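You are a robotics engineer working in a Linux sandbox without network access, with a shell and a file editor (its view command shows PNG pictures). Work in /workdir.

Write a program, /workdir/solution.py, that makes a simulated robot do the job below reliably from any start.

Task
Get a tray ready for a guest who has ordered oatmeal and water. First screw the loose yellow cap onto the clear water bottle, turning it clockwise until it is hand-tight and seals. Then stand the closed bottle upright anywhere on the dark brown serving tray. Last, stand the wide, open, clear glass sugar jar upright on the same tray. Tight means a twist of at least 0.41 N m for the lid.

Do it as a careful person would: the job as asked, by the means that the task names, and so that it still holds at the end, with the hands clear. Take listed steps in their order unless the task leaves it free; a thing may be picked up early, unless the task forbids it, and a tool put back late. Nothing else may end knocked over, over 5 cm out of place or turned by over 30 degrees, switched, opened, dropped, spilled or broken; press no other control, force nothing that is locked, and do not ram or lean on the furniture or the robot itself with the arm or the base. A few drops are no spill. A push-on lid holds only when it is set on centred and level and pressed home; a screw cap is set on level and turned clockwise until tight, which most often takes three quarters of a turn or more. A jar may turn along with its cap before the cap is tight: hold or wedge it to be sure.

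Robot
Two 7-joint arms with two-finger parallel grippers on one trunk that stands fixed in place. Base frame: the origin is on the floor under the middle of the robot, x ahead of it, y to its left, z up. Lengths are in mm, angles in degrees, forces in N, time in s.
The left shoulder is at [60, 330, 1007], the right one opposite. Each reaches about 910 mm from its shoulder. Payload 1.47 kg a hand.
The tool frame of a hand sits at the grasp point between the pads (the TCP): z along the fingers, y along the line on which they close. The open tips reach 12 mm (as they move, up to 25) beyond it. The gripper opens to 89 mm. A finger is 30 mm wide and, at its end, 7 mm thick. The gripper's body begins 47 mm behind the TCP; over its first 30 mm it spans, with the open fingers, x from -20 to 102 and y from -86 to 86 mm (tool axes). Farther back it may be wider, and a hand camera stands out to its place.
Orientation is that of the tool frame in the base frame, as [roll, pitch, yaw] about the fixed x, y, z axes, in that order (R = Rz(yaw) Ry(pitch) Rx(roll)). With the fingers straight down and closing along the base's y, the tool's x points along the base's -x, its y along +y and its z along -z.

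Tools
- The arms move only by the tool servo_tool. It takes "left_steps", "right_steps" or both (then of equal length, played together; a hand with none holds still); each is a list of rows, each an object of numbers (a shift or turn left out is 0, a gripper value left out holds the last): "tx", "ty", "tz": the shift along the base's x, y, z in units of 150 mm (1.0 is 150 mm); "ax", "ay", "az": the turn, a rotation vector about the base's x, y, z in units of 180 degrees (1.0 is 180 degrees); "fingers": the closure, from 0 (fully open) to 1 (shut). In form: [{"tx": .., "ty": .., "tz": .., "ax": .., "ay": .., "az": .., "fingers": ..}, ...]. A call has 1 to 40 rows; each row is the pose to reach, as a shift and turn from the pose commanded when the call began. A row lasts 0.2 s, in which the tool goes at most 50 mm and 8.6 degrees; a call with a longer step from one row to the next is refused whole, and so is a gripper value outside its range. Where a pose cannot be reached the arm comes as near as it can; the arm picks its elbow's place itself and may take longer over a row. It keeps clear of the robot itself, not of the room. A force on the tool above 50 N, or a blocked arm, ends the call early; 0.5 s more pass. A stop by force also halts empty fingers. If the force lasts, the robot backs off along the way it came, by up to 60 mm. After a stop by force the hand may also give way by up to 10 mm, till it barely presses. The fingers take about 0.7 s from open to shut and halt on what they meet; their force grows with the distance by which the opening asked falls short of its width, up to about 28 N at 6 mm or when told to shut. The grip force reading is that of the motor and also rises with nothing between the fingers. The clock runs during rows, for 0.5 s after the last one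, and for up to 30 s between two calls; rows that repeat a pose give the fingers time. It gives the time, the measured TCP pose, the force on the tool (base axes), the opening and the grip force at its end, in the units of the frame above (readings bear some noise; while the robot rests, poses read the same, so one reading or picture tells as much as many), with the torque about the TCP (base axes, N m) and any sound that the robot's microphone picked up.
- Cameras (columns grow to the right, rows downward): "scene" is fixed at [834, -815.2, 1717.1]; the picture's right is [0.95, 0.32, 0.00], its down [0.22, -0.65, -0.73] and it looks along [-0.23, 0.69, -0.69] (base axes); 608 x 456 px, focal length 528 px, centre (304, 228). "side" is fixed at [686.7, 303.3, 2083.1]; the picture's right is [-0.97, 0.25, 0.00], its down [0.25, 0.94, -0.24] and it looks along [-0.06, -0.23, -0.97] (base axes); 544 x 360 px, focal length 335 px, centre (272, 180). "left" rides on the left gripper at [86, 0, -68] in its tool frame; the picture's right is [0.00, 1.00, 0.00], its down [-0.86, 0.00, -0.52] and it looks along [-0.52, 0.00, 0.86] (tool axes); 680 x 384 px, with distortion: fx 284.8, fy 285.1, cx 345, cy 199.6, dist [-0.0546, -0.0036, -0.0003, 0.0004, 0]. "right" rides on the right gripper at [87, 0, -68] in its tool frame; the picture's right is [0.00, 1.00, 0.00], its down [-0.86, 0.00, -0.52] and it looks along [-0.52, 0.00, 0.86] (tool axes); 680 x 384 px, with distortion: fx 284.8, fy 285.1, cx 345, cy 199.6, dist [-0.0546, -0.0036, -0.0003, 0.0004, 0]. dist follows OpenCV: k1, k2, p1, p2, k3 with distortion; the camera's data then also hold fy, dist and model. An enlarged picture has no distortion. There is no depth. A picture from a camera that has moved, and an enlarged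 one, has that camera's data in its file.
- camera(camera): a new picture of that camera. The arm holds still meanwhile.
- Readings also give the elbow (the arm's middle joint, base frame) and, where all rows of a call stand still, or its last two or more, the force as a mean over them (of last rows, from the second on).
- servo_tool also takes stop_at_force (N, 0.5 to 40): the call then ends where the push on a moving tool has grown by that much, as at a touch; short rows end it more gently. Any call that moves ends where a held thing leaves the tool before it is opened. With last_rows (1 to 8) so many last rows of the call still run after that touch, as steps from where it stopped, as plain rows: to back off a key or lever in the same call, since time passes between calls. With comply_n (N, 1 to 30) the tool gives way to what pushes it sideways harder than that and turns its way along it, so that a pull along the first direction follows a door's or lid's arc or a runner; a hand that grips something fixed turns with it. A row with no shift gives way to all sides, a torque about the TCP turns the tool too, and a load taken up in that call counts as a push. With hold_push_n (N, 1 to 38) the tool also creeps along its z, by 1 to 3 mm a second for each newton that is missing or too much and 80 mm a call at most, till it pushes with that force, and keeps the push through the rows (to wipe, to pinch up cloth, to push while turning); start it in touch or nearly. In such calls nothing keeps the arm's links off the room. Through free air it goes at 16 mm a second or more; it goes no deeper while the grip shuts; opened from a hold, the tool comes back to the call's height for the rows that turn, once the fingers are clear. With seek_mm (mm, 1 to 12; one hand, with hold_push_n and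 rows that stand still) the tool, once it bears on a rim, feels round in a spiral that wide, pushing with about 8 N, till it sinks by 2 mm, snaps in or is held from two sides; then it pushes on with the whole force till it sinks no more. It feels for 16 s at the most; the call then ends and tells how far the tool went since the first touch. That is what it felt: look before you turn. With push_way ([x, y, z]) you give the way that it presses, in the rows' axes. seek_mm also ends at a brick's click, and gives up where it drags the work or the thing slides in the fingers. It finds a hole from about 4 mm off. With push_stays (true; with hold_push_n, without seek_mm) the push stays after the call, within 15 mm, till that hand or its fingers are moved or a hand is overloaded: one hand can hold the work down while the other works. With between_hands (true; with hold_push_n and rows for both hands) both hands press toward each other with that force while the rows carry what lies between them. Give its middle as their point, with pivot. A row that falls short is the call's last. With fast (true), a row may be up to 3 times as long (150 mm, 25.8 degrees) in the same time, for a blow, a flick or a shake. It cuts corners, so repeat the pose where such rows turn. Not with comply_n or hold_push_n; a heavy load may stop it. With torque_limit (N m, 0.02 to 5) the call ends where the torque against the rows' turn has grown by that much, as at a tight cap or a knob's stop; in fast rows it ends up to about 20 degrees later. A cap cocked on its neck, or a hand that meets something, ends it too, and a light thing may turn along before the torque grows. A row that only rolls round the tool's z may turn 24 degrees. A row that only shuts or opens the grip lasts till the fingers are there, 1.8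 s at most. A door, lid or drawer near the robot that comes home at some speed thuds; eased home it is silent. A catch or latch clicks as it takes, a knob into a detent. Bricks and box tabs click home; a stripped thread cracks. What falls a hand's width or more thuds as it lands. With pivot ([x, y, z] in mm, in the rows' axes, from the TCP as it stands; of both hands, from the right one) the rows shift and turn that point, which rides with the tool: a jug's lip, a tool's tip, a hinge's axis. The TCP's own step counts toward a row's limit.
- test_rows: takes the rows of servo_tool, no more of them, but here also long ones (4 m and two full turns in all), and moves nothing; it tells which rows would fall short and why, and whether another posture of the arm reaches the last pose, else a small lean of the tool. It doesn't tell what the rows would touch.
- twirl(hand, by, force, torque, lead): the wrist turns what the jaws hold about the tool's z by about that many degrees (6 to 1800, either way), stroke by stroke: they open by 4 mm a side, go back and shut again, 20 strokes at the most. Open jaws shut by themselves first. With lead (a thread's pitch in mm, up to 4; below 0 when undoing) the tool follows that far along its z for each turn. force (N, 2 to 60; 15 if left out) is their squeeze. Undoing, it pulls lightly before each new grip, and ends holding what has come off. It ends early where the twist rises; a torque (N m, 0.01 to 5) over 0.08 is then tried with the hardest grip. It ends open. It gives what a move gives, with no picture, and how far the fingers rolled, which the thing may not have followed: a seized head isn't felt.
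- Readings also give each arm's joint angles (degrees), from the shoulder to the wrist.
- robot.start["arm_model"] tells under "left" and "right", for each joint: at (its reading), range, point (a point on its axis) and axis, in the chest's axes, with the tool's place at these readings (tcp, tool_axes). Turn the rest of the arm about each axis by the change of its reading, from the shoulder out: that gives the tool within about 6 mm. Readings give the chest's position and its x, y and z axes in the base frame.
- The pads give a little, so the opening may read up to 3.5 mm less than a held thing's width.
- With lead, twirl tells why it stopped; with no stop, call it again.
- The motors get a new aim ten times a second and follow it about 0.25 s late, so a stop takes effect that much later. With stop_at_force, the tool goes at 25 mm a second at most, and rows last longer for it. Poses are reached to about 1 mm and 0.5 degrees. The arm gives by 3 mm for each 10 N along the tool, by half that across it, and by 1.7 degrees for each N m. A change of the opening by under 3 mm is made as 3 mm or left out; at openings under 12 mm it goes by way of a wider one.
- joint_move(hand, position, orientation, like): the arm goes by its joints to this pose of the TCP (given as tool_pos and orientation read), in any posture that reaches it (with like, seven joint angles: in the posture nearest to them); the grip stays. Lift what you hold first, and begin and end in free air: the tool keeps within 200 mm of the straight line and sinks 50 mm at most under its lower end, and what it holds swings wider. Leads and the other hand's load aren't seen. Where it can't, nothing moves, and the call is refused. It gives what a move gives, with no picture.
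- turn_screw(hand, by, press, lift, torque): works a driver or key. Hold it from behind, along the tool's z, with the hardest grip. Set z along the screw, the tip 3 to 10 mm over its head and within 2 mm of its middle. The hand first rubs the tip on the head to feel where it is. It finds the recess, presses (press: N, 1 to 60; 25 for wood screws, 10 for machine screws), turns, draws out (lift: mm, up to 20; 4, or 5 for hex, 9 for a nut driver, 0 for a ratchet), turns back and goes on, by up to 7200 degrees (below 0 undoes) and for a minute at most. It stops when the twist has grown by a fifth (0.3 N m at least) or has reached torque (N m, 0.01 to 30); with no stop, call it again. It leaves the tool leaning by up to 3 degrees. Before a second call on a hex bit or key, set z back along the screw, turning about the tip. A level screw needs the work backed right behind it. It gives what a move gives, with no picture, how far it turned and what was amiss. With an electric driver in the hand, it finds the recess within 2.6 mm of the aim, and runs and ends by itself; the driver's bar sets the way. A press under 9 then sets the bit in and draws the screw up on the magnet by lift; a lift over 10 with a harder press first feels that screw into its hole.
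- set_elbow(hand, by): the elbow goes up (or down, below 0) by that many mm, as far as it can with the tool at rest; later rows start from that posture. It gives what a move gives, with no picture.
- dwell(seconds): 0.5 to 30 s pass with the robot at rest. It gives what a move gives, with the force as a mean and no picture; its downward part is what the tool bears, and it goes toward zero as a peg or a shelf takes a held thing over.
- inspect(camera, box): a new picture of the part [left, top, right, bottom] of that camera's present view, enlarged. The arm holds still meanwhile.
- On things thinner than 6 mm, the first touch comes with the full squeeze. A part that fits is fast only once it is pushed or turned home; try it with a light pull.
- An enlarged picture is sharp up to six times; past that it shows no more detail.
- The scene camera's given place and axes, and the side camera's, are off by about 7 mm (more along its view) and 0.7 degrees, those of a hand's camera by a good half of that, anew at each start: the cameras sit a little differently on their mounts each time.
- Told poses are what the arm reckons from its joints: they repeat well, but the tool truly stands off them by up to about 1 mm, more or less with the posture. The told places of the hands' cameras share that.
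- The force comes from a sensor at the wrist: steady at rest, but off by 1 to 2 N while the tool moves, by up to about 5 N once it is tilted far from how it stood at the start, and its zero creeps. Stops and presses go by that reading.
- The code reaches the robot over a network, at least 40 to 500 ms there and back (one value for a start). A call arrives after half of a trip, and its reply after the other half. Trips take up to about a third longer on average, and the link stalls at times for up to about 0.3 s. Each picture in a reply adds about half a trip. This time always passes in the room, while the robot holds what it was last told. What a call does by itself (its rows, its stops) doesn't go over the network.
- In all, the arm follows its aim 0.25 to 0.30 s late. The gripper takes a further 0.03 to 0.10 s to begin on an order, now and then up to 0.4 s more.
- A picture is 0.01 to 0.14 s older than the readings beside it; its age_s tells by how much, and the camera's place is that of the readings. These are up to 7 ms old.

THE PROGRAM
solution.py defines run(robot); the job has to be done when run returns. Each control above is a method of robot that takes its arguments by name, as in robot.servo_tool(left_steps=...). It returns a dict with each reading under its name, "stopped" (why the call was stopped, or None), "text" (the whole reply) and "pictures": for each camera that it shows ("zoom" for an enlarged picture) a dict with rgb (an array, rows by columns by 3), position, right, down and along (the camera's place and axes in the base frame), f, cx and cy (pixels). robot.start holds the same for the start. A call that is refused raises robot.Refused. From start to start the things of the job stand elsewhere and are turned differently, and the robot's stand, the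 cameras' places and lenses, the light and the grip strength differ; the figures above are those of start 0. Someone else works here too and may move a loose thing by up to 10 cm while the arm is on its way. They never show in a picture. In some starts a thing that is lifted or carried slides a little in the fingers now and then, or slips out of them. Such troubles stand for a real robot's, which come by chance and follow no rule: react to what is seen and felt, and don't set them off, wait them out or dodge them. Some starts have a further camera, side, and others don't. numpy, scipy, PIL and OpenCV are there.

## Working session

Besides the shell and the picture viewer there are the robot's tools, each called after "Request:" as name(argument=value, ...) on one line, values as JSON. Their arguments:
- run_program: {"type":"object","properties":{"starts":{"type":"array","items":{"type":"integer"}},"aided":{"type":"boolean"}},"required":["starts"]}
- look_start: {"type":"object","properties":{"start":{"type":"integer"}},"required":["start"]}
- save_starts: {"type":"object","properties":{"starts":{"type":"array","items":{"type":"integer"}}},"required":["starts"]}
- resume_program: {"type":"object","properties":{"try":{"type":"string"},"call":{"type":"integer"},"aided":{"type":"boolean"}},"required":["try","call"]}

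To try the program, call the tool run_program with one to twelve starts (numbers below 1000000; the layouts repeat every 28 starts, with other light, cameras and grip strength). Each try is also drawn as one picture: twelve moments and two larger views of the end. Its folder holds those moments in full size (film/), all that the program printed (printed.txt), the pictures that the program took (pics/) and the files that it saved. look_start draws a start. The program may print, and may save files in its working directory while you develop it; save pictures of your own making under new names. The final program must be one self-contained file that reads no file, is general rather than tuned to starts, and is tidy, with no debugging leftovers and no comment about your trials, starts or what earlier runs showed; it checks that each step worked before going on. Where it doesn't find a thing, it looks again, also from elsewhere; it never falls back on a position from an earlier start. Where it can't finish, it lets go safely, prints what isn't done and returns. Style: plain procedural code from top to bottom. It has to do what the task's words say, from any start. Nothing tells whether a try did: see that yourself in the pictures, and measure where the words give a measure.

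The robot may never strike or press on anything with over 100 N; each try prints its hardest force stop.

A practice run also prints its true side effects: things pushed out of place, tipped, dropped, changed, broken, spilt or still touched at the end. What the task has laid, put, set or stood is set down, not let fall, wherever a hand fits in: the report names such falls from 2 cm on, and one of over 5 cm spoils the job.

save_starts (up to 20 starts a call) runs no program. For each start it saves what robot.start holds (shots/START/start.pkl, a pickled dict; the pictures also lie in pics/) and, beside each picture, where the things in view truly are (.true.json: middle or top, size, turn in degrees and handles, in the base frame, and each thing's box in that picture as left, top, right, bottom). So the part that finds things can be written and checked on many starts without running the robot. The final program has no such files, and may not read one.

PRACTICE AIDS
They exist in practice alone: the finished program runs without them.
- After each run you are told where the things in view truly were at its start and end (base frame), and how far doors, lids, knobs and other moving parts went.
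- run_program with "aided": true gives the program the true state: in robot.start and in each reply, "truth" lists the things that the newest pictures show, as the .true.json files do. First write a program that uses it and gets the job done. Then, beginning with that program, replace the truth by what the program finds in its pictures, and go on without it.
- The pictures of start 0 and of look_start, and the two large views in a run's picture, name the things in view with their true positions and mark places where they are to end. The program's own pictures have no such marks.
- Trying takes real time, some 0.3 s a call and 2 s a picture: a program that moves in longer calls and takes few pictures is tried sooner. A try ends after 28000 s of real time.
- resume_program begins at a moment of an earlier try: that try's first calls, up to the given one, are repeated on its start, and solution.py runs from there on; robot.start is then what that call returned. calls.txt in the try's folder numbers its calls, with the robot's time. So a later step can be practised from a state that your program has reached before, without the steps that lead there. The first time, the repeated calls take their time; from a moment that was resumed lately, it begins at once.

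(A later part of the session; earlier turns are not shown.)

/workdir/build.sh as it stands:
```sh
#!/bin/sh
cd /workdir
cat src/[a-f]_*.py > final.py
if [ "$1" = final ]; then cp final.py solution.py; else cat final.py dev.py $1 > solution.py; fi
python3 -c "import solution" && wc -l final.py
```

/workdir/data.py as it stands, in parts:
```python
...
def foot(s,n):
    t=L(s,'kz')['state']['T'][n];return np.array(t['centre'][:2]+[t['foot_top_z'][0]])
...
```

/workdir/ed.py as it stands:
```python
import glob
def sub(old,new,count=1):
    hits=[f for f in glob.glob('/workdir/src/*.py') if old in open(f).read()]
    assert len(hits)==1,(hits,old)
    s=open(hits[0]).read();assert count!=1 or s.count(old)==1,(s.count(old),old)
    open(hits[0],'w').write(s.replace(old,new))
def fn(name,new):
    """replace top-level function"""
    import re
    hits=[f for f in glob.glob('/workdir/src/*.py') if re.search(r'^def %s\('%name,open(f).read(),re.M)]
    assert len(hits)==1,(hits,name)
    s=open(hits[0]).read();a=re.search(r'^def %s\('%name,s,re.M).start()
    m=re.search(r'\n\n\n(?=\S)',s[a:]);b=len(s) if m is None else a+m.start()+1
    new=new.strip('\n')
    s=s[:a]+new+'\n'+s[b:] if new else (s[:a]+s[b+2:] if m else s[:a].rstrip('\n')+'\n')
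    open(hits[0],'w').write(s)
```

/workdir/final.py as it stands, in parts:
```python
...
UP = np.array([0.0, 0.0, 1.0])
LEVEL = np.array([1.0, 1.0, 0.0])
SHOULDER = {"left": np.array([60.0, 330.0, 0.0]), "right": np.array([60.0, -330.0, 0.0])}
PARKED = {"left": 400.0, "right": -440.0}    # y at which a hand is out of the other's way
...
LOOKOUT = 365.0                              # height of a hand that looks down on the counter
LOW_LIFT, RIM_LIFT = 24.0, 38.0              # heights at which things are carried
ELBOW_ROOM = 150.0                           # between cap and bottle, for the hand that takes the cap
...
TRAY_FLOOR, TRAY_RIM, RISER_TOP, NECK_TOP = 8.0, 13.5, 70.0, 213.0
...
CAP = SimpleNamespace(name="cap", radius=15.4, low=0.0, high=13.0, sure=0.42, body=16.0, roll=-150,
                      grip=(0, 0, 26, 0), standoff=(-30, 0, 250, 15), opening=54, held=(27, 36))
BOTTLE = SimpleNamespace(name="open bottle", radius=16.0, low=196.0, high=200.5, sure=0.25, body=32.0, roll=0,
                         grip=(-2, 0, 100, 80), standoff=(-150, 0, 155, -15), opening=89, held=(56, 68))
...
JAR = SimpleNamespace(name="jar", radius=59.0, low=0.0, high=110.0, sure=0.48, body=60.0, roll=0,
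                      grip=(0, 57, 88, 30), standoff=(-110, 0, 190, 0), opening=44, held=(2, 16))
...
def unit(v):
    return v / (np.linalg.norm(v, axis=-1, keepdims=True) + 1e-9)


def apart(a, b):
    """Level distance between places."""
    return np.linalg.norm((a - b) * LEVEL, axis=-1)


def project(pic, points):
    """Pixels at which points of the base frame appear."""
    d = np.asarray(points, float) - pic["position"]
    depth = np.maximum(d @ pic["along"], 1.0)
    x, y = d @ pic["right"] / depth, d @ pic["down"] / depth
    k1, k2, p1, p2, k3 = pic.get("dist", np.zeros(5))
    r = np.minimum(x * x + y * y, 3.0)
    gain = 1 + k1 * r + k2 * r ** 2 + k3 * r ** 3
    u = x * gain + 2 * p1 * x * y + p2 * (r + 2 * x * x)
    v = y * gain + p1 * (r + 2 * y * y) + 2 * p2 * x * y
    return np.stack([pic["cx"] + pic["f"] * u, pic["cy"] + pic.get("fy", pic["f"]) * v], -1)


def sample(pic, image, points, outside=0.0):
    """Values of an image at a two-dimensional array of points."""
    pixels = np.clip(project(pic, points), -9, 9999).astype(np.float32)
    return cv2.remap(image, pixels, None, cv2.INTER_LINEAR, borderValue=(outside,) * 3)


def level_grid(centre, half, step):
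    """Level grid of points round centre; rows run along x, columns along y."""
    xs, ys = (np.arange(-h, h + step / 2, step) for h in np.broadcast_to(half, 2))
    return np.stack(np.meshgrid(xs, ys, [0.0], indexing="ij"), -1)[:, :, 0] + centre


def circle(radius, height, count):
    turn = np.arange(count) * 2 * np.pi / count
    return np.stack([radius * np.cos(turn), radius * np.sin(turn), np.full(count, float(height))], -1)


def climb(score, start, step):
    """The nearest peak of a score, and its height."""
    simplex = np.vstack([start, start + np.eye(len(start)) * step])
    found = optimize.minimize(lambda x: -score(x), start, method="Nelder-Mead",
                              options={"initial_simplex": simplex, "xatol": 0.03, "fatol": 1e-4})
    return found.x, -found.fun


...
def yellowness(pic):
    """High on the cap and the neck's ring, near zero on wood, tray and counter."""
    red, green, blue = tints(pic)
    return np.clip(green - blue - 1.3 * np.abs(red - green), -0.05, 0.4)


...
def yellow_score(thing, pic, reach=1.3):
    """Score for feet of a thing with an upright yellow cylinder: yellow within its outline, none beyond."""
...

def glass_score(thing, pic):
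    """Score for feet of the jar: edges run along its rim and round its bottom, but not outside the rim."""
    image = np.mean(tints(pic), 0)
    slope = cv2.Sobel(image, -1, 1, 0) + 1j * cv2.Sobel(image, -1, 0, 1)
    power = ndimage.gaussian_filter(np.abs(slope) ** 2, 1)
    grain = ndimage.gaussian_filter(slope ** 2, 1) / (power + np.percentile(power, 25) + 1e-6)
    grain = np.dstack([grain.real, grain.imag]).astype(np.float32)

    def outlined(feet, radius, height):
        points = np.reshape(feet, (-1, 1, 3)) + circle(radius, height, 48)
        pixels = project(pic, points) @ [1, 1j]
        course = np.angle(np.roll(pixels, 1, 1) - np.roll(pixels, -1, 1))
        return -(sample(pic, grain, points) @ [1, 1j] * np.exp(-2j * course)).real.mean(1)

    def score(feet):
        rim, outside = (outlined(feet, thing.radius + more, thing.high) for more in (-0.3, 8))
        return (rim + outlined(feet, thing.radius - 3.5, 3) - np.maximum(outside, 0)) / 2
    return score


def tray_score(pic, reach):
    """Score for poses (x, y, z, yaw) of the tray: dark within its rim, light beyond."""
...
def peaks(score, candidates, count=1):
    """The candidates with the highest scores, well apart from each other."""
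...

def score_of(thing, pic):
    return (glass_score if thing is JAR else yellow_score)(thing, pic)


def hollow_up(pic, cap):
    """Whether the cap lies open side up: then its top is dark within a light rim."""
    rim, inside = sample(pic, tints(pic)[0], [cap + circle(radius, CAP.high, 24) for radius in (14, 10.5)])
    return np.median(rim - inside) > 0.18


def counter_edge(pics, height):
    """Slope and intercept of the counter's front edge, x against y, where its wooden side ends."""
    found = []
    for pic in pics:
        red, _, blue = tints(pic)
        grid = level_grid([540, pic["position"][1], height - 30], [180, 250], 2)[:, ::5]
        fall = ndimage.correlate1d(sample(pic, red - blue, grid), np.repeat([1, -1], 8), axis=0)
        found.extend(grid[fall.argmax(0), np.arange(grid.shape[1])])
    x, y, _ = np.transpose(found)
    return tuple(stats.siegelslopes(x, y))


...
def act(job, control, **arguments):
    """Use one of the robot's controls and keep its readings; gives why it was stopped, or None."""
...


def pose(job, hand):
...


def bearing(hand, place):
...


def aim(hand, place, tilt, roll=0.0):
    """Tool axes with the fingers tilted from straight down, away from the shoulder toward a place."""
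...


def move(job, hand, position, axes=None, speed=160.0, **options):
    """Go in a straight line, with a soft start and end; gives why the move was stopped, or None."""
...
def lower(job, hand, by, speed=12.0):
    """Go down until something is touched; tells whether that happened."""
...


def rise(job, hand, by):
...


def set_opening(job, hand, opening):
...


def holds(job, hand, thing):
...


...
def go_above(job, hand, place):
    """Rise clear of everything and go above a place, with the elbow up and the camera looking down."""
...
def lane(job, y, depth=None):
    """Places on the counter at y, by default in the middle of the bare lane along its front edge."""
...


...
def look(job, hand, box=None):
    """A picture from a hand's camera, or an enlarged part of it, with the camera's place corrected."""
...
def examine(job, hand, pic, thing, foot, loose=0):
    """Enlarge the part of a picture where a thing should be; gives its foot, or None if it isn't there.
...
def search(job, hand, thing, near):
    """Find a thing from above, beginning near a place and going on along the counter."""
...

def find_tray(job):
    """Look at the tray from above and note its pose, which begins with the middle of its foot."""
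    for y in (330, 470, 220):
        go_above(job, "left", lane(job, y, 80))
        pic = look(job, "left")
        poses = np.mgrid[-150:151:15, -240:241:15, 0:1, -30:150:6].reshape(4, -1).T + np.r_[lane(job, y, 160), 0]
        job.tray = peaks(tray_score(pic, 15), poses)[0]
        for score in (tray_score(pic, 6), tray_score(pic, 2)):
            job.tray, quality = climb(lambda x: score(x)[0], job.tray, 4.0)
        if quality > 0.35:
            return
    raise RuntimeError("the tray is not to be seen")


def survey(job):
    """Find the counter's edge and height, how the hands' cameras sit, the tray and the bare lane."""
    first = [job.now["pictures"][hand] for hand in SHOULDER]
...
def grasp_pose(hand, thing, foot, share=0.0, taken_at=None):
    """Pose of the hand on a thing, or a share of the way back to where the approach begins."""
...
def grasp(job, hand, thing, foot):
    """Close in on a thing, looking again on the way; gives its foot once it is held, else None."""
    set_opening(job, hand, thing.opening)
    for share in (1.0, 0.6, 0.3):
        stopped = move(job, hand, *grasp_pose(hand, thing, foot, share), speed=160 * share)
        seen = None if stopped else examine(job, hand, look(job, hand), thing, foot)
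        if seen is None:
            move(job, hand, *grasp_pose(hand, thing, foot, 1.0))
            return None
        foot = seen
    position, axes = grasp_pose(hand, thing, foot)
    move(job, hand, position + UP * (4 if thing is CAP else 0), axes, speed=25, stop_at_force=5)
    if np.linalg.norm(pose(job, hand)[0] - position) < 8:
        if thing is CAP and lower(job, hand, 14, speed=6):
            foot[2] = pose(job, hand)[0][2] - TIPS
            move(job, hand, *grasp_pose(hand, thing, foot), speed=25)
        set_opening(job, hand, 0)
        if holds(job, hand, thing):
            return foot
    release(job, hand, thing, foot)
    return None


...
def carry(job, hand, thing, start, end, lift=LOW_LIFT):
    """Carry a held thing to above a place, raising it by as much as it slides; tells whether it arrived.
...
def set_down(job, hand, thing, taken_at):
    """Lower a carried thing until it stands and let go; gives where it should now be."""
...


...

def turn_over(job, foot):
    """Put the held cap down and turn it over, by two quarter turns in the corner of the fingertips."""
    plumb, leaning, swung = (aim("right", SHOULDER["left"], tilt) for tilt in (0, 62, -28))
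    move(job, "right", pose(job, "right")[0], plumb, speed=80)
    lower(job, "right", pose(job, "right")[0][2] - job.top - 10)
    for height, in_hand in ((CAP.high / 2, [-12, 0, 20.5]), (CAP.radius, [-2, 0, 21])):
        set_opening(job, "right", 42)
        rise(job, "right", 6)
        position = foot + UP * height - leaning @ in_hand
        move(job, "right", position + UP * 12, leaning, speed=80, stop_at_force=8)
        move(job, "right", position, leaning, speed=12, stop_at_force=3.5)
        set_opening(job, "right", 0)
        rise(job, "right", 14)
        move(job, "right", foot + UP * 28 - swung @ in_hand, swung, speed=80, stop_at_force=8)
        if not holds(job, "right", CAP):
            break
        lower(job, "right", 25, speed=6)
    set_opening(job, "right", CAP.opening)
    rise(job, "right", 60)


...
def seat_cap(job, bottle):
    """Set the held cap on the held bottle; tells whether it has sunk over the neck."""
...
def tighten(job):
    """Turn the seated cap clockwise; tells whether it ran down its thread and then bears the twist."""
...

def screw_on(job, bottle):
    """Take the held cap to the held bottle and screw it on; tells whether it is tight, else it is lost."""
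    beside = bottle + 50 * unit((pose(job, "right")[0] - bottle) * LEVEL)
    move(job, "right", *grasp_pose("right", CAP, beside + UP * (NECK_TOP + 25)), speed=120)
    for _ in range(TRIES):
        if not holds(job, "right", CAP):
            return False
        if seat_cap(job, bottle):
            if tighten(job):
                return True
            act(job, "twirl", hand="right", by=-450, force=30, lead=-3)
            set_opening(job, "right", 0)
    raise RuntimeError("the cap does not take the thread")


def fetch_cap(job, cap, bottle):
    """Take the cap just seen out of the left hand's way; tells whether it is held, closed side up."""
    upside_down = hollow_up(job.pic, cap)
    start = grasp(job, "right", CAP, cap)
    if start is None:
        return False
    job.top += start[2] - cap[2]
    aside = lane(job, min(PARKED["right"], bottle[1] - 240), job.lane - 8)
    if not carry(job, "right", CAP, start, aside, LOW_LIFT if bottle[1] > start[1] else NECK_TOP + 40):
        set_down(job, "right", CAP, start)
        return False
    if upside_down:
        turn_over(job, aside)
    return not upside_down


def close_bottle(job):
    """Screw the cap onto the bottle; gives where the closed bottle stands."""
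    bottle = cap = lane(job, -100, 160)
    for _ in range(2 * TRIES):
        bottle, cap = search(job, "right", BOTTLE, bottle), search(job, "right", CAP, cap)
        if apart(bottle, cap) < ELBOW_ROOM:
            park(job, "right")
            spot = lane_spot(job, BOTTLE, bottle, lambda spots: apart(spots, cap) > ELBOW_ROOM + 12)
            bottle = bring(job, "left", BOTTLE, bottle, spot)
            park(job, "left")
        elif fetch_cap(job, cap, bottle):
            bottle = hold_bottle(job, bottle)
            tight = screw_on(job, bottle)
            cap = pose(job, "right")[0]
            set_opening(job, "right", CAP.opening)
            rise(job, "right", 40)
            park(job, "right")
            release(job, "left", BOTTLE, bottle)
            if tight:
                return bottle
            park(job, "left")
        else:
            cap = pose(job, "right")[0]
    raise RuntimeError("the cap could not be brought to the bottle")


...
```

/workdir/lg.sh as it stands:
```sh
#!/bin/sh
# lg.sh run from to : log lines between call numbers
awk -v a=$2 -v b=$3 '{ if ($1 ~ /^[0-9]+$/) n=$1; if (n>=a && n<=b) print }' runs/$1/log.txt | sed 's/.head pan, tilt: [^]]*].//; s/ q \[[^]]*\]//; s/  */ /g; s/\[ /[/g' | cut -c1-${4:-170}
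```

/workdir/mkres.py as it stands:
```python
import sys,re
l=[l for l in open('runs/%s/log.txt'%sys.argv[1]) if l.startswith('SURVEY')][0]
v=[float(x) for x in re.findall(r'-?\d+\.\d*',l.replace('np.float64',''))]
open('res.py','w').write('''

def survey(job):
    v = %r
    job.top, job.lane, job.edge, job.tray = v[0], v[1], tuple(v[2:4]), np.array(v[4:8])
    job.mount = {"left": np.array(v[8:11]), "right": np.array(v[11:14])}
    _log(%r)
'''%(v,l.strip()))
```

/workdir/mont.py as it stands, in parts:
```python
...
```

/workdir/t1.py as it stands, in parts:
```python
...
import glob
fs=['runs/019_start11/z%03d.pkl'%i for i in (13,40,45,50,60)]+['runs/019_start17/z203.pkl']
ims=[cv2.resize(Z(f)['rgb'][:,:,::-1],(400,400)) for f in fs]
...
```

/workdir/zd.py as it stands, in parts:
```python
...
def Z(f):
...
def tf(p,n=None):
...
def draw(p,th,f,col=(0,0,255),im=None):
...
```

```bash
cd /workdir && cp -r src src_019 && cat > e1.py <<'E'
from ed import *
fn('find_tray','''
def find_tray(job):
    """Look at the tray from above and note its pose, which begins with the middle of its foot."""
    for y in (330, 470, 220):
        go_above(job, "left", lane(job, y, 80))
        pic = look(job, "left")
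        tray = np.r_[lane(job, y, 160), 60]
        for step, counts in ((15, [10, 16, 0, 18]), (5, [5, 5, 5, 5]), (2, [5, 5, 5, 5])):
            offsets = np.stack(np.meshgrid(*(np.arange(-n, n + 1) for n in counts)), -1)
            tray = peaks(tray_score(pic, step + 1), tray + offsets * step * [1, 1, 1, 1 / 3])[0]
        score = tray_score(pic, 2)
        job.tray, quality = climb(lambda x: score(x)[0], tray, 1.0)
        if quality > 0.35:
            return
    raise RuntimeError("the tray is not to be seen")
''')
fn('score_of','''
def score_of(thing, pic):
    return (glass_score if thing is JAR else patch_score if thing is LOOSE_CAP else yellow_score)(thing, pic)
''')
sub('''def glass_score(''','''def patch_score(thing, pic):
    """Score for places of the cap, however it lies: yellow about its middle, and nowhere round it."""
    image = yellowness(pic)
    rings = np.vstack([circle(share * thing.radius, 10, 24) for share in (1.75, 0.9, 0.6, 0.3)])

    def score(feet):
        yellow = sample(pic, image, np.reshape(feet, (-1, 1, 3)) + rings)
        return yellow[:, 24:].mean(1) - yellow[:, :24].max(1)
    return score


def glass_score(''')
sub('''def counter_edge(''','''def on_edge(pic, near):
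    """Foot and axis of a cap that stands on its edge, seen from straight above; None where there is none."""
    grid = level_grid(near + UP * CAP.radius, 28, 0.5)
    patch = grid[sample(pic, yellowness(pic), grid) > 0.25]
    if not 0.7 < len(patch) * 0.5 ** 2 / (2 * CAP.radius * CAP.high) < 1.6:
        return None
    axis = np.r_[np.linalg.eigh(np.cov(patch[:, :2].T))[1][:, 0], 0]
    return patch.mean(0) - UP * CAP.radius, axis * np.sign(axis.sum())


def counter_edge(''')
sub('''BOTTLE = SimpleNamespace(name="open''','''LOOSE_CAP = SimpleNamespace(**{**vars(CAP), "high": 31.0, "sure": 0.15})
BOTTLE = SimpleNamespace(name="open''')
sub("LOW_LIFT, RIM_LIFT = 24.0, 38.0              # heights at which things are carried",
    "CAP_LIFT, LOW_LIFT, RIM_LIFT = 10, 24, 38    # heights at which things are carried")
sub("lower(job, hand, 14, speed=6):","lower(job, hand, 30, speed=6):")
fn('turn_over','''
def topple(job, foot, way):
    """Push the cap over where it stands on its edge, with a side of the shut fingertips."""
    roll = (bearing("right", foot) - np.degrees(np.arctan2(way[1], way[0])) + 165) % 90 - 165
    move(job, "right", foot - 34 * way + UP * 80, aim("right", foot, 0, roll), speed=100)
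    set_opening(job, "right", 0)
    for ahead, up in ((-34, 42), (8, 55)):
        if move(job, "right", foot + ahead * way + up * UP, speed=20, stop_at_force=5):
            break
    rise(job, "right", 100)


def turn_over(job, foot):
    """Put the held cap down and turn it over: stand it on its edge with a corner of the fingertips, then push."""
    plumb, leaning, swung = (aim("right", SHOULDER["left"], tilt) for tilt in (0, 65, -25))
    in_hand = np.array([-12, 0, 20.5])
    move(job, "right", pose(job, "right")[0], plumb, speed=80)
    lower(job, "right", pose(job, "right")[0][2] - job.top - 10)
    set_opening(job, "right", 42)
    rise(job, "right", 6)
    position = foot + UP * CAP.high / 2 - leaning @ in_hand
    move(job, "right", position + UP * 12, leaning, speed=80, stop_at_force=8)
    move(job, "right", position, leaning, speed=12, stop_at_force=3.5)
    set_opening(job, "right", 0)
    rise(job, "right", 14)
    move(job, "right", foot + UP * 24 - swung @ in_hand, swung, speed=80, stop_at_force=8)
    lower(job, "right", 25, speed=6)
    set_opening(job, "right", 42)
    rise(job, "right", 45)
    topple(job, foot, plumb[:, 0])
''')
fn('fetch_cap','''
def fetch_cap(job, near, bottle):
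    """Take the cap out of the left hand's way; tells whether it is held, closed side up."""
    go_above(job, "right", near)
    cap = examine(job, "right", look(job, "right"), CAP, near)
    standing = on_edge(job.pic, near)
    if cap is None:
        if standing:
            topple(job, *standing)
        return False
    upside_down = hollow_up(job.pic, cap)
    start = grasp(job, "right", CAP, cap)
    if start is None:
        return False
    job.top += start[2] - cap[2]
    aside = lane(job, min(PARKED["right"], bottle[1] - 240), job.lane - 8)
    if not carry(job, "right", CAP, start, aside, CAP_LIFT if bottle[1] > start[1] else NECK_TOP + 40):
        set_down(job, "right", CAP, start)
        return False
    if upside_down:
        turn_over(job, aside)
    return not upside_down
''')
sub('search(job, "right", CAP, cap)','search(job, "right", LOOSE_CAP, cap)')
fn('screw_on','''
def screw_on(job, bottle):
    """Take the held cap to the held bottle and screw it on; tells whether it is tight, else it is put back."""
    back = pose(job, "right")
    beside = grasp_pose("right", CAP, bottle + 50 * unit((back[0] - bottle) * LEVEL) + UP * (NECK_TOP + 25))
    move(job, "right", *beside, speed=120)
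    for _ in range(4):
        if holds(job, "right", CAP) and seat_cap(job, bottle):
            if tighten(job):
                return True
            act(job, "twirl", hand="right", by=-450, force=30, lead=-3)
            set_opening(job, "right", 0)
    if holds(job, "right", CAP):
        rise(job, "right", 25)
        for position, axes in (beside, back):
            move(job, "right", position, axes, speed=80)
        lower(job, "right", back[0][2] - job.top)
    return False
''')
E
python3 e1.py && ./build.sh; cat > t5.py <<'E'
from zd import *
# patch detector on all wide right-hand lookout pictures with the cap lying on the counter
import time
n=0;pos=[];neg=[]
for f in sorted(glob.glob('runs/01[2-9]_*/w0[0-6]*.pkl')):
    p=pickle.load(open(f,'rb'))
    if p['hand']!='right' or p['tool'][0][2]-p['top']<340 or f.endswith(('w004.pkl','w007.pkl')): continue
    p=Z(f); c=tf(p,'lid')
    if c is None: continue
    sc=patch_score(LOOSE_CAP,p)
    feet=level_grid(np.array([660,p['tool'][0][1],p['top']]),[180,340],2).reshape(-1,3)
    d=apart(feet,c)
    t0=time.time()
    o=peaks(sc,feet[d>35])[0]; neg.append((sc(o)[0],f,o))
    if (d<35).sum()>500:
        b=peaks(sc,feet[d<35])[0]; pos.append((sc(b)[0],f,b-c))
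print(len(pos),time.time()-t0)
for x in sorted(pos,key=lambda x:x[0])[:12]: print('pos %.2f'%x[0],*x[1:])
for x in sorted(neg,key=lambda x:-x[0])[:8]: print('neg %.2f'%x[0],*x[1:])
for i in (40,45,50,60):
    p=Z('runs/019_start11/z%03d.pkl'%i); c=tf(p); c[2]=858
    print(i,p['position']-c,patch_score(LOOSE_CAP,p)(c).round(2).tolist(),on_edge(p,c))
E
python3 t5.py
```

```text
758 final.py
101 0.3827817440032959
pos -0.00 runs/014_start25/w054.pkl [-3.   6.  -0.5]
pos 0.00 runs/019_start11/w054.pkl [-5.  24.7 11.8]
pos 0.00 runs/015_start19/w054.pkl [24.  -6.2 -0.1]
pos 0.11 runs/018_start0/w030.pkl [ 1.   8.1 -0.1]
pos 0.27 runs/019_start11/w036.pkl [-5.   3.4 11.8]
pos 0.28 runs/019_start11/w044.pkl [-3.   1.2 11.8]
pos 0.30 runs/019_start11/w059.pkl [-1.   2.5 11.8]
pos 0.30 runs/019_start11/w039.pkl [-3.   0.9 11.8]
pos 0.32 runs/019_start11/w049.pkl [-1.   0.7 11.8]
pos 0.33 runs/019_start20/w044.pkl [-3.   3.7 -1.5]
pos 0.35 runs/014_start25/w051.pkl [-5.   4.9 -0.5]
pos 0.36 runs/019_start16/w012.pkl [-1.  -2.3  9. ]
neg 0.05 runs/014_start25/w013.pkl [ 692.  -265.6  869.5]
neg 0.05 runs/012_start25/w014.pkl [ 690.  -265.2  869.6]
neg 0.05 runs/013_start25/w013.pkl [ 688.  -263.7  869.6]
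neg 0.05 runs/015_start1/w047.pkl [ 698.  -119.3  858.4]
neg 0.04 runs/019_start11/w012.pkl [724.   -5.5 863.8]
neg 0.04 runs/019_start11/w009.pkl [734.   -6.3 863.8]
neg 0.04 runs/015_start25/w014.pkl [ 688.  -264.9  869.8]
neg 0.04 runs/019_start16/w049.pkl [550.   72.1 867. ]
40 [-68.7 -57.2 473. ] [0.3100000023841858] (array([ 540.4, -165.5,  858. ]), array([ 1. ,  0.2, -0. ]))
45 [-65.8  59.8 473.6] [0.30000001192092896] (array([ 540.7, -165.5,  858. ]), array([ 1. ,  0.2, -0. ]))
50 [ -72.5 -174.9  472.7] [0.3100000023841858] (array([ 540.5, -165.1,  858. ]), array([ 1. ,  0.1, -0. ]))
60 [ -18.6 -291.7  473.1] [0.28999999165534973] (array([ 541.5, -163.6,  858. ]), array([ 1. ,  0.1, -0. ]))
```

```bash
cd /workdir && python3 mkres.py 019_start11 && a=$(grep "v = " res.py) && python3 mkres.py 019_start17 && b=$(grep "v = " res.py) && cat > res.py <<E


def survey(job):
$a
    v[0] = 857.0
    if job.now["clock"] > 100:
    $b
        v[0] = 873.3
    job.top, job.lane, job.edge, job.tray = v[0], v[1], tuple(v[2:4]), np.array(v[4:8])
    job.mount = {"left": np.array(v[8:11]), "right": np.array(v[11:14])}


def hold_bottle(job, bottle):
    raise RuntimeError("test ends")
E
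./build.sh res.py; ./lg.sh 019_start17 190 199 100
```

```text
758 final.py
190 t270 close_bottle/rise/move R [593.7 -207.6 1151.7] F [0.1 0. -0.1] Mz -0.01 w 54.0 0.0 
191 t273 close_bottle/park/go_above R [593.7 -208.1 1244.1] F [0.2 0.2 -0.1] Mz -0.01 w 54.0 0.1 
192 t276 close_bottle/park/go_above R [549.8 -438.8 1244.6] F [0.3 0. -0.2] Mz -0.01 w 54.0 0.1 
193 t277 close_bottle/release/set_opening L [591.6 -200. 979.7] F [0.2 -0.3 -0.2] Mz -0.02 w 88.5 0.
194 t280 close_bottle/release/move L [538.4 -146.8 1056.9] F [0.1 -0.2 -0.2] Mz -0.01 w 88.5 0.1 
195 t282 close_bottle/release/move L [484.9 -93.4 1134.7] F [0.4 -0.1 -0.1] Mz -0.04 w 88.5 0.1 
196 t284 close_bottle/park/go_above L [485.2 -93.1 1244.6] F [0. -0.4 -0.3] Mz 0.01 w 88.5 0.1 
197 t287 close_bottle/park/go_above L [542. 399.3 1244.8] F [0.1 0.1 0. ] Mz -0.02 w 88.5 0.1 
198 t289 close_bottle/search/go_above R [502.7 -202.4 1244.7] F [0.3 0.2 -0.4] Mz 0.0 w 54.0 0.1 
```

Request:
resume_program(try="019_start11", call=34, aided=true)

```text
start 11: the program ran to its end; ended at 202 s after 150 calls; force stops 0; side effects: none; picture: runs/020_start11/film.png
truly, at the start (base frame, mm): water bottle middle [721.0, 16.0, 964.0], turned 43.0 degrees; serving tray middle [681.0, 254.0, 867.0], turned -176.0 degrees; brown sugar jar middle [739.0, -330.0, 983.0], turned 17.0 degrees; lid middle [555.0, -69.0, 864.0], turned 178.0 degrees; foam bowl middle [747.0, -156.0, 1034.0], turned -8.0 degrees; foam bowl middle [747.0, -156.0, 1027.0], turned -8.0 degrees; foam bowl middle [747.0, -156.0, 1021.0], turned -8.0 degrees; foam bowl middle [747.0, -156.0, 1014.0], turned -8.0 degrees; foam bowl middle [747.0, -156.0, 1008.0], turned -8.0 degrees; foam bowl middle [747.0, -156.0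, 1001.0], turned -8.0 degrees; foam bowl middle [747.0, -156.0, 995.0], turned -8.0 degrees; foam bowl middle [747.0, -156.0, 988.0], turned -8.0 degrees; foam bowl middle [747.0, -156.0, 982.0], turned -8.0 degrees
truly, at the end (base frame, mm): water bottle middle [721.0, 16.0, 964.0], turned 43.0 degrees; serving tray middle [681.0, 254.0, 867.0], turned -176.0 degrees; brown sugar jar middle [739.0, -330.0, 983.0], turned 17.0 degrees; foam bowl middle [747.0, -156.0, 1034.0], turned -8.0 degrees; foam bowl middle [747.0, -156.0, 1027.0], turned -8.0 degrees; foam bowl middle [747.0, -156.0, 1021.0], turned -8.0 degrees; foam bowl middle [747.0, -156.0, 1014.0], turned -8.0 degrees; foam bowl middle [747.0, -156.0, 1008.0], turned -8.0 degrees; foam bowl middle [747.0, -156.0, 1001.0], turned -8.0 degrees; foam bowl middle [747.0, -156.0, 995.0], turned -8.0 degrees; foam bowl middle [747.0, -156.0, 988.0], turned -8.0 degrees; foam bowl middle [747.0, -156.0, 982.0], turned -8.0 degrees; foam bowl middle [747.0, -156.0, 976.0], turned -8.0 degrees; foam bowl middle [747.0, -156.0, 969.0], turned -8.0 degrees; foam bowl middle [747.0, -156.0, 963.0], turned -8.0 degrees; foam bowl middle [747.0, -156.0, 956.0], turned -8.0 degrees
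truly, parts that move: berry flakes knob turns from 0 (shut) to 360 (open) degrees: 0 at the start, 0 to 0 on the way, 0 at the end; fruit rings knob turns from 0 (shut) to 360 (open) degrees: 0 at the start, 0 to 0 on the way, 0 at the end; raisin flakes knob turns from 0 (shut) to 360 (open) degrees: 0 at the start, 0 to 0 on the way, 0 at the end
Not done: screw the cap onto the bottle, stand the bottle on the tray, stand the jar on the tray. Reason: the cap could not be brought to the bottle.
```

```bash
cd /workdir && ./lg.sh 020_start11 1 45 150 | sed 's/Mz [^ ]*//' | grep -v "go_above"; grep "TRUE lid" runs/020_start11/log.txt
```

```text
3 SEE search right open bottle ok q 0.56 [720.2 16.1 857. ] exp [1. 0.1 0. ] err [-0.8 0.1 -1. ]
6 SEE search right cap ok q 0.29 [541. -167.2 857. ] exp [1.8 -1.2 0. ] err None
9 SEE fetch_cap right cap NONE q 0.35 [539.8 -165.2 857. ] exp [-1.2 2. 0. ] err None
 TRUE lid [543. -166. 852. 90.] yaw -79.0
10 t70 fetch_cap/topple/move R [506.4 -171.9 937. ] F [-0.1 -0.1 -0.3]  w 53.8 0.1 
11 t71 fetch_cap/topple/set_opening R [506.3 -172. 937. ] F [0. -0.1 -0.3]  w 0.0 21.3 
12 t74 fetch_cap/topple/move R [506.7 -172.1 898.2] F [0. 0.2 -0.3]  w 0.0 21.9 
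 TRUE lid [562. -163. 858. 180.] yaw -142.0
13 t78 fetch_cap/topple/move R [547.5 -163.3 912.8] F [-0.1 -0.1 -0.4]  w 0.0 21.8 
14 t82 topple/rise/move R [547.7 -163.6 1012.6] F [-0.2 -0.1 -0.7]  w 0.0 20.8 
18 SEE search right open bottle ok q 0.60 [720.5 16.2 857. ] exp [0.7 0.1 0. ] err [-0.5 0.2 -1. ]
21 SEE search right cap ok q 0.43 [560.1 -163.3 857. ] exp [-0.5 -1.7 0. ] err [-1.9 -0.3 -1. ]
24 SEE fetch_cap right cap NONE q 0.08 [560.2 -161.4 857. ] exp [0.1 1.9 0. ] err [-1.8 1.6 -1. ]
27 SEE search right open bottle ok q 0.60 [720.6 16. 857. ] exp [0.8 -0.2 0. ] err [-0.4 0. -1. ]
30 SEE search right cap ok q 0.42 [559.3 -163.3 857. ] exp [-1.3 -2.2 0. ] err [-2.7 -0.3 -1. ]
33 SEE fetch_cap right cap NONE q 0.10 [561.2 -162.2 857. ] exp [1.9 1. 0. ] err [-0.8 0.8 -1. ]
36 SEE search right open bottle ok q 0.59 [720.7 16.2 857. ] exp [0.8 0.1 0. ] err [-0.3 0.2 -1. ]
39 SEE search right cap ok q 0.42 [560. -163.1 857. ] exp [-0.6 -1.4 0. ] err [-2. -0.1 -1. ]
42 SEE fetch_cap right cap NONE q 0.08 [559.1 -160.2 857. ] exp [-0.9 2.9 0. ] err [-2.9 2.8 -1. ]
45 SEE search right open bottle ok q 0.60 [720.7 16.1 857. ] exp [0.8 -0. 0. ] err [-0.3 0.1 -1. ]
      TRUE lid [ 543. -166.  852.   90.] yaw -79.0
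      TRUE lid [ 562. -163.  858.  180.] yaw -142.0
```

```bash
cd /workdir && cat > t1.py <<'E'
from zd import *
fs=['runs/020_start11/z%03d.pkl'%i for i in (9,21,24)]
ims=[]
for f in fs:
    p=Z(f); c=np.array([560,-162,857.]) if f[-6:]!='09.pkl' else np.array([540,-165,857.])
    print(p['position']-c, yellow_score(CAP,p)(c))
    ims.append(np.hstack([draw(p,CAP,c)[:,170:510],cv2.cvtColor((yellowness(p).clip(0)*600).astype(np.uint8),cv2.COLOR_GRAY2BGR)[:,170:510]]))
cv2.imwrite('v.png',np.hstack(ims[1:]))
E
python3 t1.py
```

```text
[ 29.3   6.2 467.2] [0.3]
[-75.    7.  466.9] [0.7]
[ 27.6   7.  467.6] [0.1]
```

View /workdir/v.png

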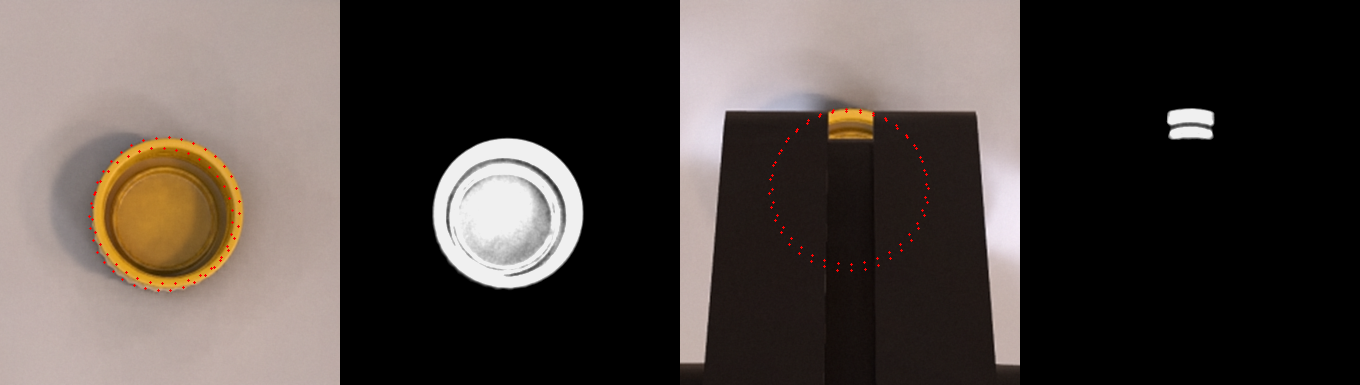

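```bash
cd /workdir && python3 - <<'E'
from ed import *
sub('''    rise(job, "right", 100)
''','''    rise(job, "right", 100)
    set_opening(job, "right", CAP.opening)
''')
E
./build.sh res.py
```

```text
759 final.py
```

Request:
resume_program(try="019_start11", call=34, aided=true)

```text
start 11: the program ran to its end; ended at 229 s after 92 calls; force stops 0; side effects: none; picture: runs/021_start11/film.png
truly, at the start (base frame, mm): water bottle middle [721.0, 16.0, 964.0], turned 43.0 degrees; serving tray middle [681.0, 254.0, 867.0], turned -176.0 degrees; brown sugar jar middle [739.0, -330.0, 983.0], turned 17.0 degrees; lid middle [555.0, -69.0, 864.0], turned 178.0 degrees; foam bowl middle [747.0, -156.0, 1034.0], turned -8.0 degrees; foam bowl middle [747.0, -156.0, 1027.0], turned -8.0 degrees; foam bowl middle [747.0, -156.0, 1021.0], turned -8.0 degrees; foam bowl middle [747.0, -156.0, 1014.0], turned -8.0 degrees; foam bowl middle [747.0, -156.0, 1008.0], turned -8.0 degrees; foam bowl middle [747.0, -156.0, 1001.0], turned -8.0 degrees; foam bowl middle [747.0, -156.0, 995.0], turned -8.0 degrees; foam bowl middle [747.0, -156.0, 988.0], turned -8.0 degrees; foam bowl middle [747.0, -156.0, 982.0], turned -8.0 degrees
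truly, at the end (base frame, mm): water bottle middle [721.0, 16.0, 964.0], turned 43.0 degrees; serving tray middle [681.0, 254.0, 867.0], turned -176.0 degrees; brown sugar jar middle [739.0, -330.0, 983.0], turned 17.0 degrees; lid middle [537.0, -440.0, 864.0], turned -128.0 degrees; bowl riser middle [743.0, -256.0, 893.0], turned -92.0 degrees; oatmeal kettle dial middle [641.0, -732.0, 897.0], turned to 70.0 degrees (shut 0.0, open 140.0); foam bowl middle [747.0, -156.0, 988.0], turned -8.0 degrees; foam bowl middle [747.0, -156.0, 982.0], turned -8.0 degrees; foam bowl middle [747.0, -156.0, 995.0], turned -8.0 degrees; foam bowl middle [747.0, -156.0, 976.0], turned -8.0 degrees; foam bowl middle [747.0, -156.0, 1001.0], turned -8.0 degrees; foam bowl middle [747.0, -156.0, 969.0], turned -8.0 degrees; foam bowl middle [747.0, -156.0, 1008.0], turned -8.0 degrees; foam bowl middle [747.0, -156.0, 963.0], turned -8.0 degrees; foam bowl middle [747.0, -156.0, 1014.0], turned -8.0 degrees; foam bowl middle [747.0, -156.0, 956.0], turned -8.0 degrees
truly, parts that move: raisin flakes knob turns from 0 (shut) to 360 (open) degrees: 0 at the start, 0 to 0 on the way, 0 at the end; berry flakes knob turns from 0 (shut) to 360 (open) degrees: 0 at the start, 0 to 0 on the way, 0 at the end; oatmeal kettle dial turns from 0 (shut) to 140 (open) degrees: 70 at the start, 70 to 70 on the way, 70 at the end; fruit rings knob turns from 0 (shut) to 360 (open) degrees: 0 at the start, 0 to 0 on the way, 0 at the end; oatmeal kettle lid turns from 0 (shut) to 100 (open) degrees: -0 at the start, -0 to -0 on the way, -0 at the end
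Not done: screw the cap onto the bottle, stand the bottle on the tray, stand the jar on the tray. Reason: test ends.
```

```bash
cd /workdir && ./lg.sh 021_start11 20 130 150 | sed 's/Mz [^ ]*//; s/fetch_cap.//' | grep "turn_over\|topple\|TRUE lid" | head -80
```

```text
 TRUE lid [562. -163. 862. 180.] yaw -142.0
 TRUE lid [562. -162. 867. 179.] yaw -142.0
 TRUE lid [553. -255. 868. 180.] yaw -152.0
 TRUE lid [543. -345. 868. 179.] yaw -163.0
 TRUE lid [535. -439. 867. 179.] yaw -173.0
45 t140 turn_over/move R [536.4 -440.1 892.9] F [0.2 -0.3 -0.3]  w 31.6 27.4 
 TRUE lid [536. -438. 858. 180.] yaw 140.0
46 t142 turn_over/lower/move R [536.1 -440.5 883.5] F [0. -0.1 -0.2]  w 31.6 27.5 ['stopped in row 8 (right hand): TOUCH']
47 t143 turn_over/set_opening R [536. -440.5 883.5] F [-0.1 0.1 -0.5]  w 42.5 0.0 
48 t144 turn_over/rise/move R [536.6 -440.5 889.4] F [0.1 0. -0.5]  w 42.5 0.1 
49 t149 turn_over/move R [536.6 -453. 896.3] F [-1.8 -1. -1.9]  w 42.5 0.1 
50 t152 turn_over/move R [536.2 -454. 883.5] F [-1.4 -1. -1.9]  w 42.5 0.2 
51 t153 turn_over/set_opening R [536.1 -454.1 883.6] F [-2.1 -0.8 0.8]  w 31.2 28.0 
 TRUE lid [536. -438. 871. 180.] yaw 140.0
52 t154 turn_over/rise/move R [535.9 -453.6 896.8] F [-1.3 -0.9 -1.7]  w 31.2 27.7 
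 TRUE lid [537. -440. 857. 90.] yaw 179.0
53 t161 turn_over/move R [536.6 -420.3 895.1] F [0. 0.8 -0.4]  w 31.2 28.5 
 TRUE lid [536. -440. 851. 91.] yaw 179.0
54 t163 turn_over/lower/move R [536. -420.8 889.5] F [0.5 0.7 0.1]  w 31.2 27.9 ['stopped in row 9 (right hand): TOUCH']
 TRUE lid [530. -440. 852. 90.] yaw 180.0
55 t165 turn_over/set_opening R [536. -420.8 889.5] F [0.3 0.5 -0.2]  w 42.1 0.1 
56 t167 turn_over/rise/move R [536.5 -420.6 934.4] F [0.5 0.5 -0.4]  w 42.1 0.1 
57 t169 turn_over/topple/move R [536.2 -474.2 937.6] F [0. 0.5 -0.3]  w 42.1 0.0 
58 t171 turn_over/topple/set_opening R [536.1 -474. 937.6] F [-0.1 0.4 -0.2]  w 0.0 14.9 
59 t174 turn_over/topple/move R [536.5 -473.8 899.9] F [0.3 -0.1 -0.4]  w 0.0 15.5 
 TRUE lid [532. -428. 858. 0.] yaw -126.0
60 t177 turn_over/topple/move R [536.6 -431.8 912.8] F [0. 0.3 -0.6]  w 0.0 14.9 
61 t181 topple/rise/move R [536.1 -432.2 1012.9] F [-0.2 0.2 -0.8]  w 0.0 15.2 
62 t183 turn_over/topple/set_opening R [536.2 -432.1 1013.3] F [-0.1 0. -0.8]  w 53.4 0.1 
 TRUE lid [533. -428. 862. 0.] yaw -126.0
 TRUE lid [532. -429. 868. 0.] yaw -126.0
 TRUE lid [537. -440. 867. 0.] yaw -128.0
 TRUE lid [537. -440. 858. 0.] yaw -128.0
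```

```bash
cd /workdir && ./lg.sh 019_start14 120 136 140 | grep "TRUE\|tighten\|seat"
./build.sh
```

```text
 TRUE water bottle [618. 294. 881. 3.] yaw -78.0
 TRUE lid [614. 294. 1085. 3.] yaw -64.0
 TRUE water bottle [619. 294. 893. 3.] yaw -78.0
 TRUE lid [615. 294. 1097. 3.] yaw -64.0
 TRUE water bottle [627. 423. 887. 4.] yaw -65.0
 TRUE lid [620. 421. 1091. 4.] yaw -51.0
 TRUE water bottle [627. 423. 895. 4.] yaw -65.0
 TRUE lid [620. 421. 1099. 4.] yaw -51.0
 TRUE water bottle [636. 552. 895. 4.] yaw -53.0
 TRUE lid [629. 549. 1099. 4.] yaw -39.0
 TRUE water bottle [637. 551. 863. 4.] yaw -53.0
 TRUE lid [629. 548. 1067. 4.] yaw -39.0
 TRUE water bottle [645. 554. 864. 0.] yaw -53.0
 TRUE lid [645. 555. 1067. 0.] yaw -39.0
759 final.py
```

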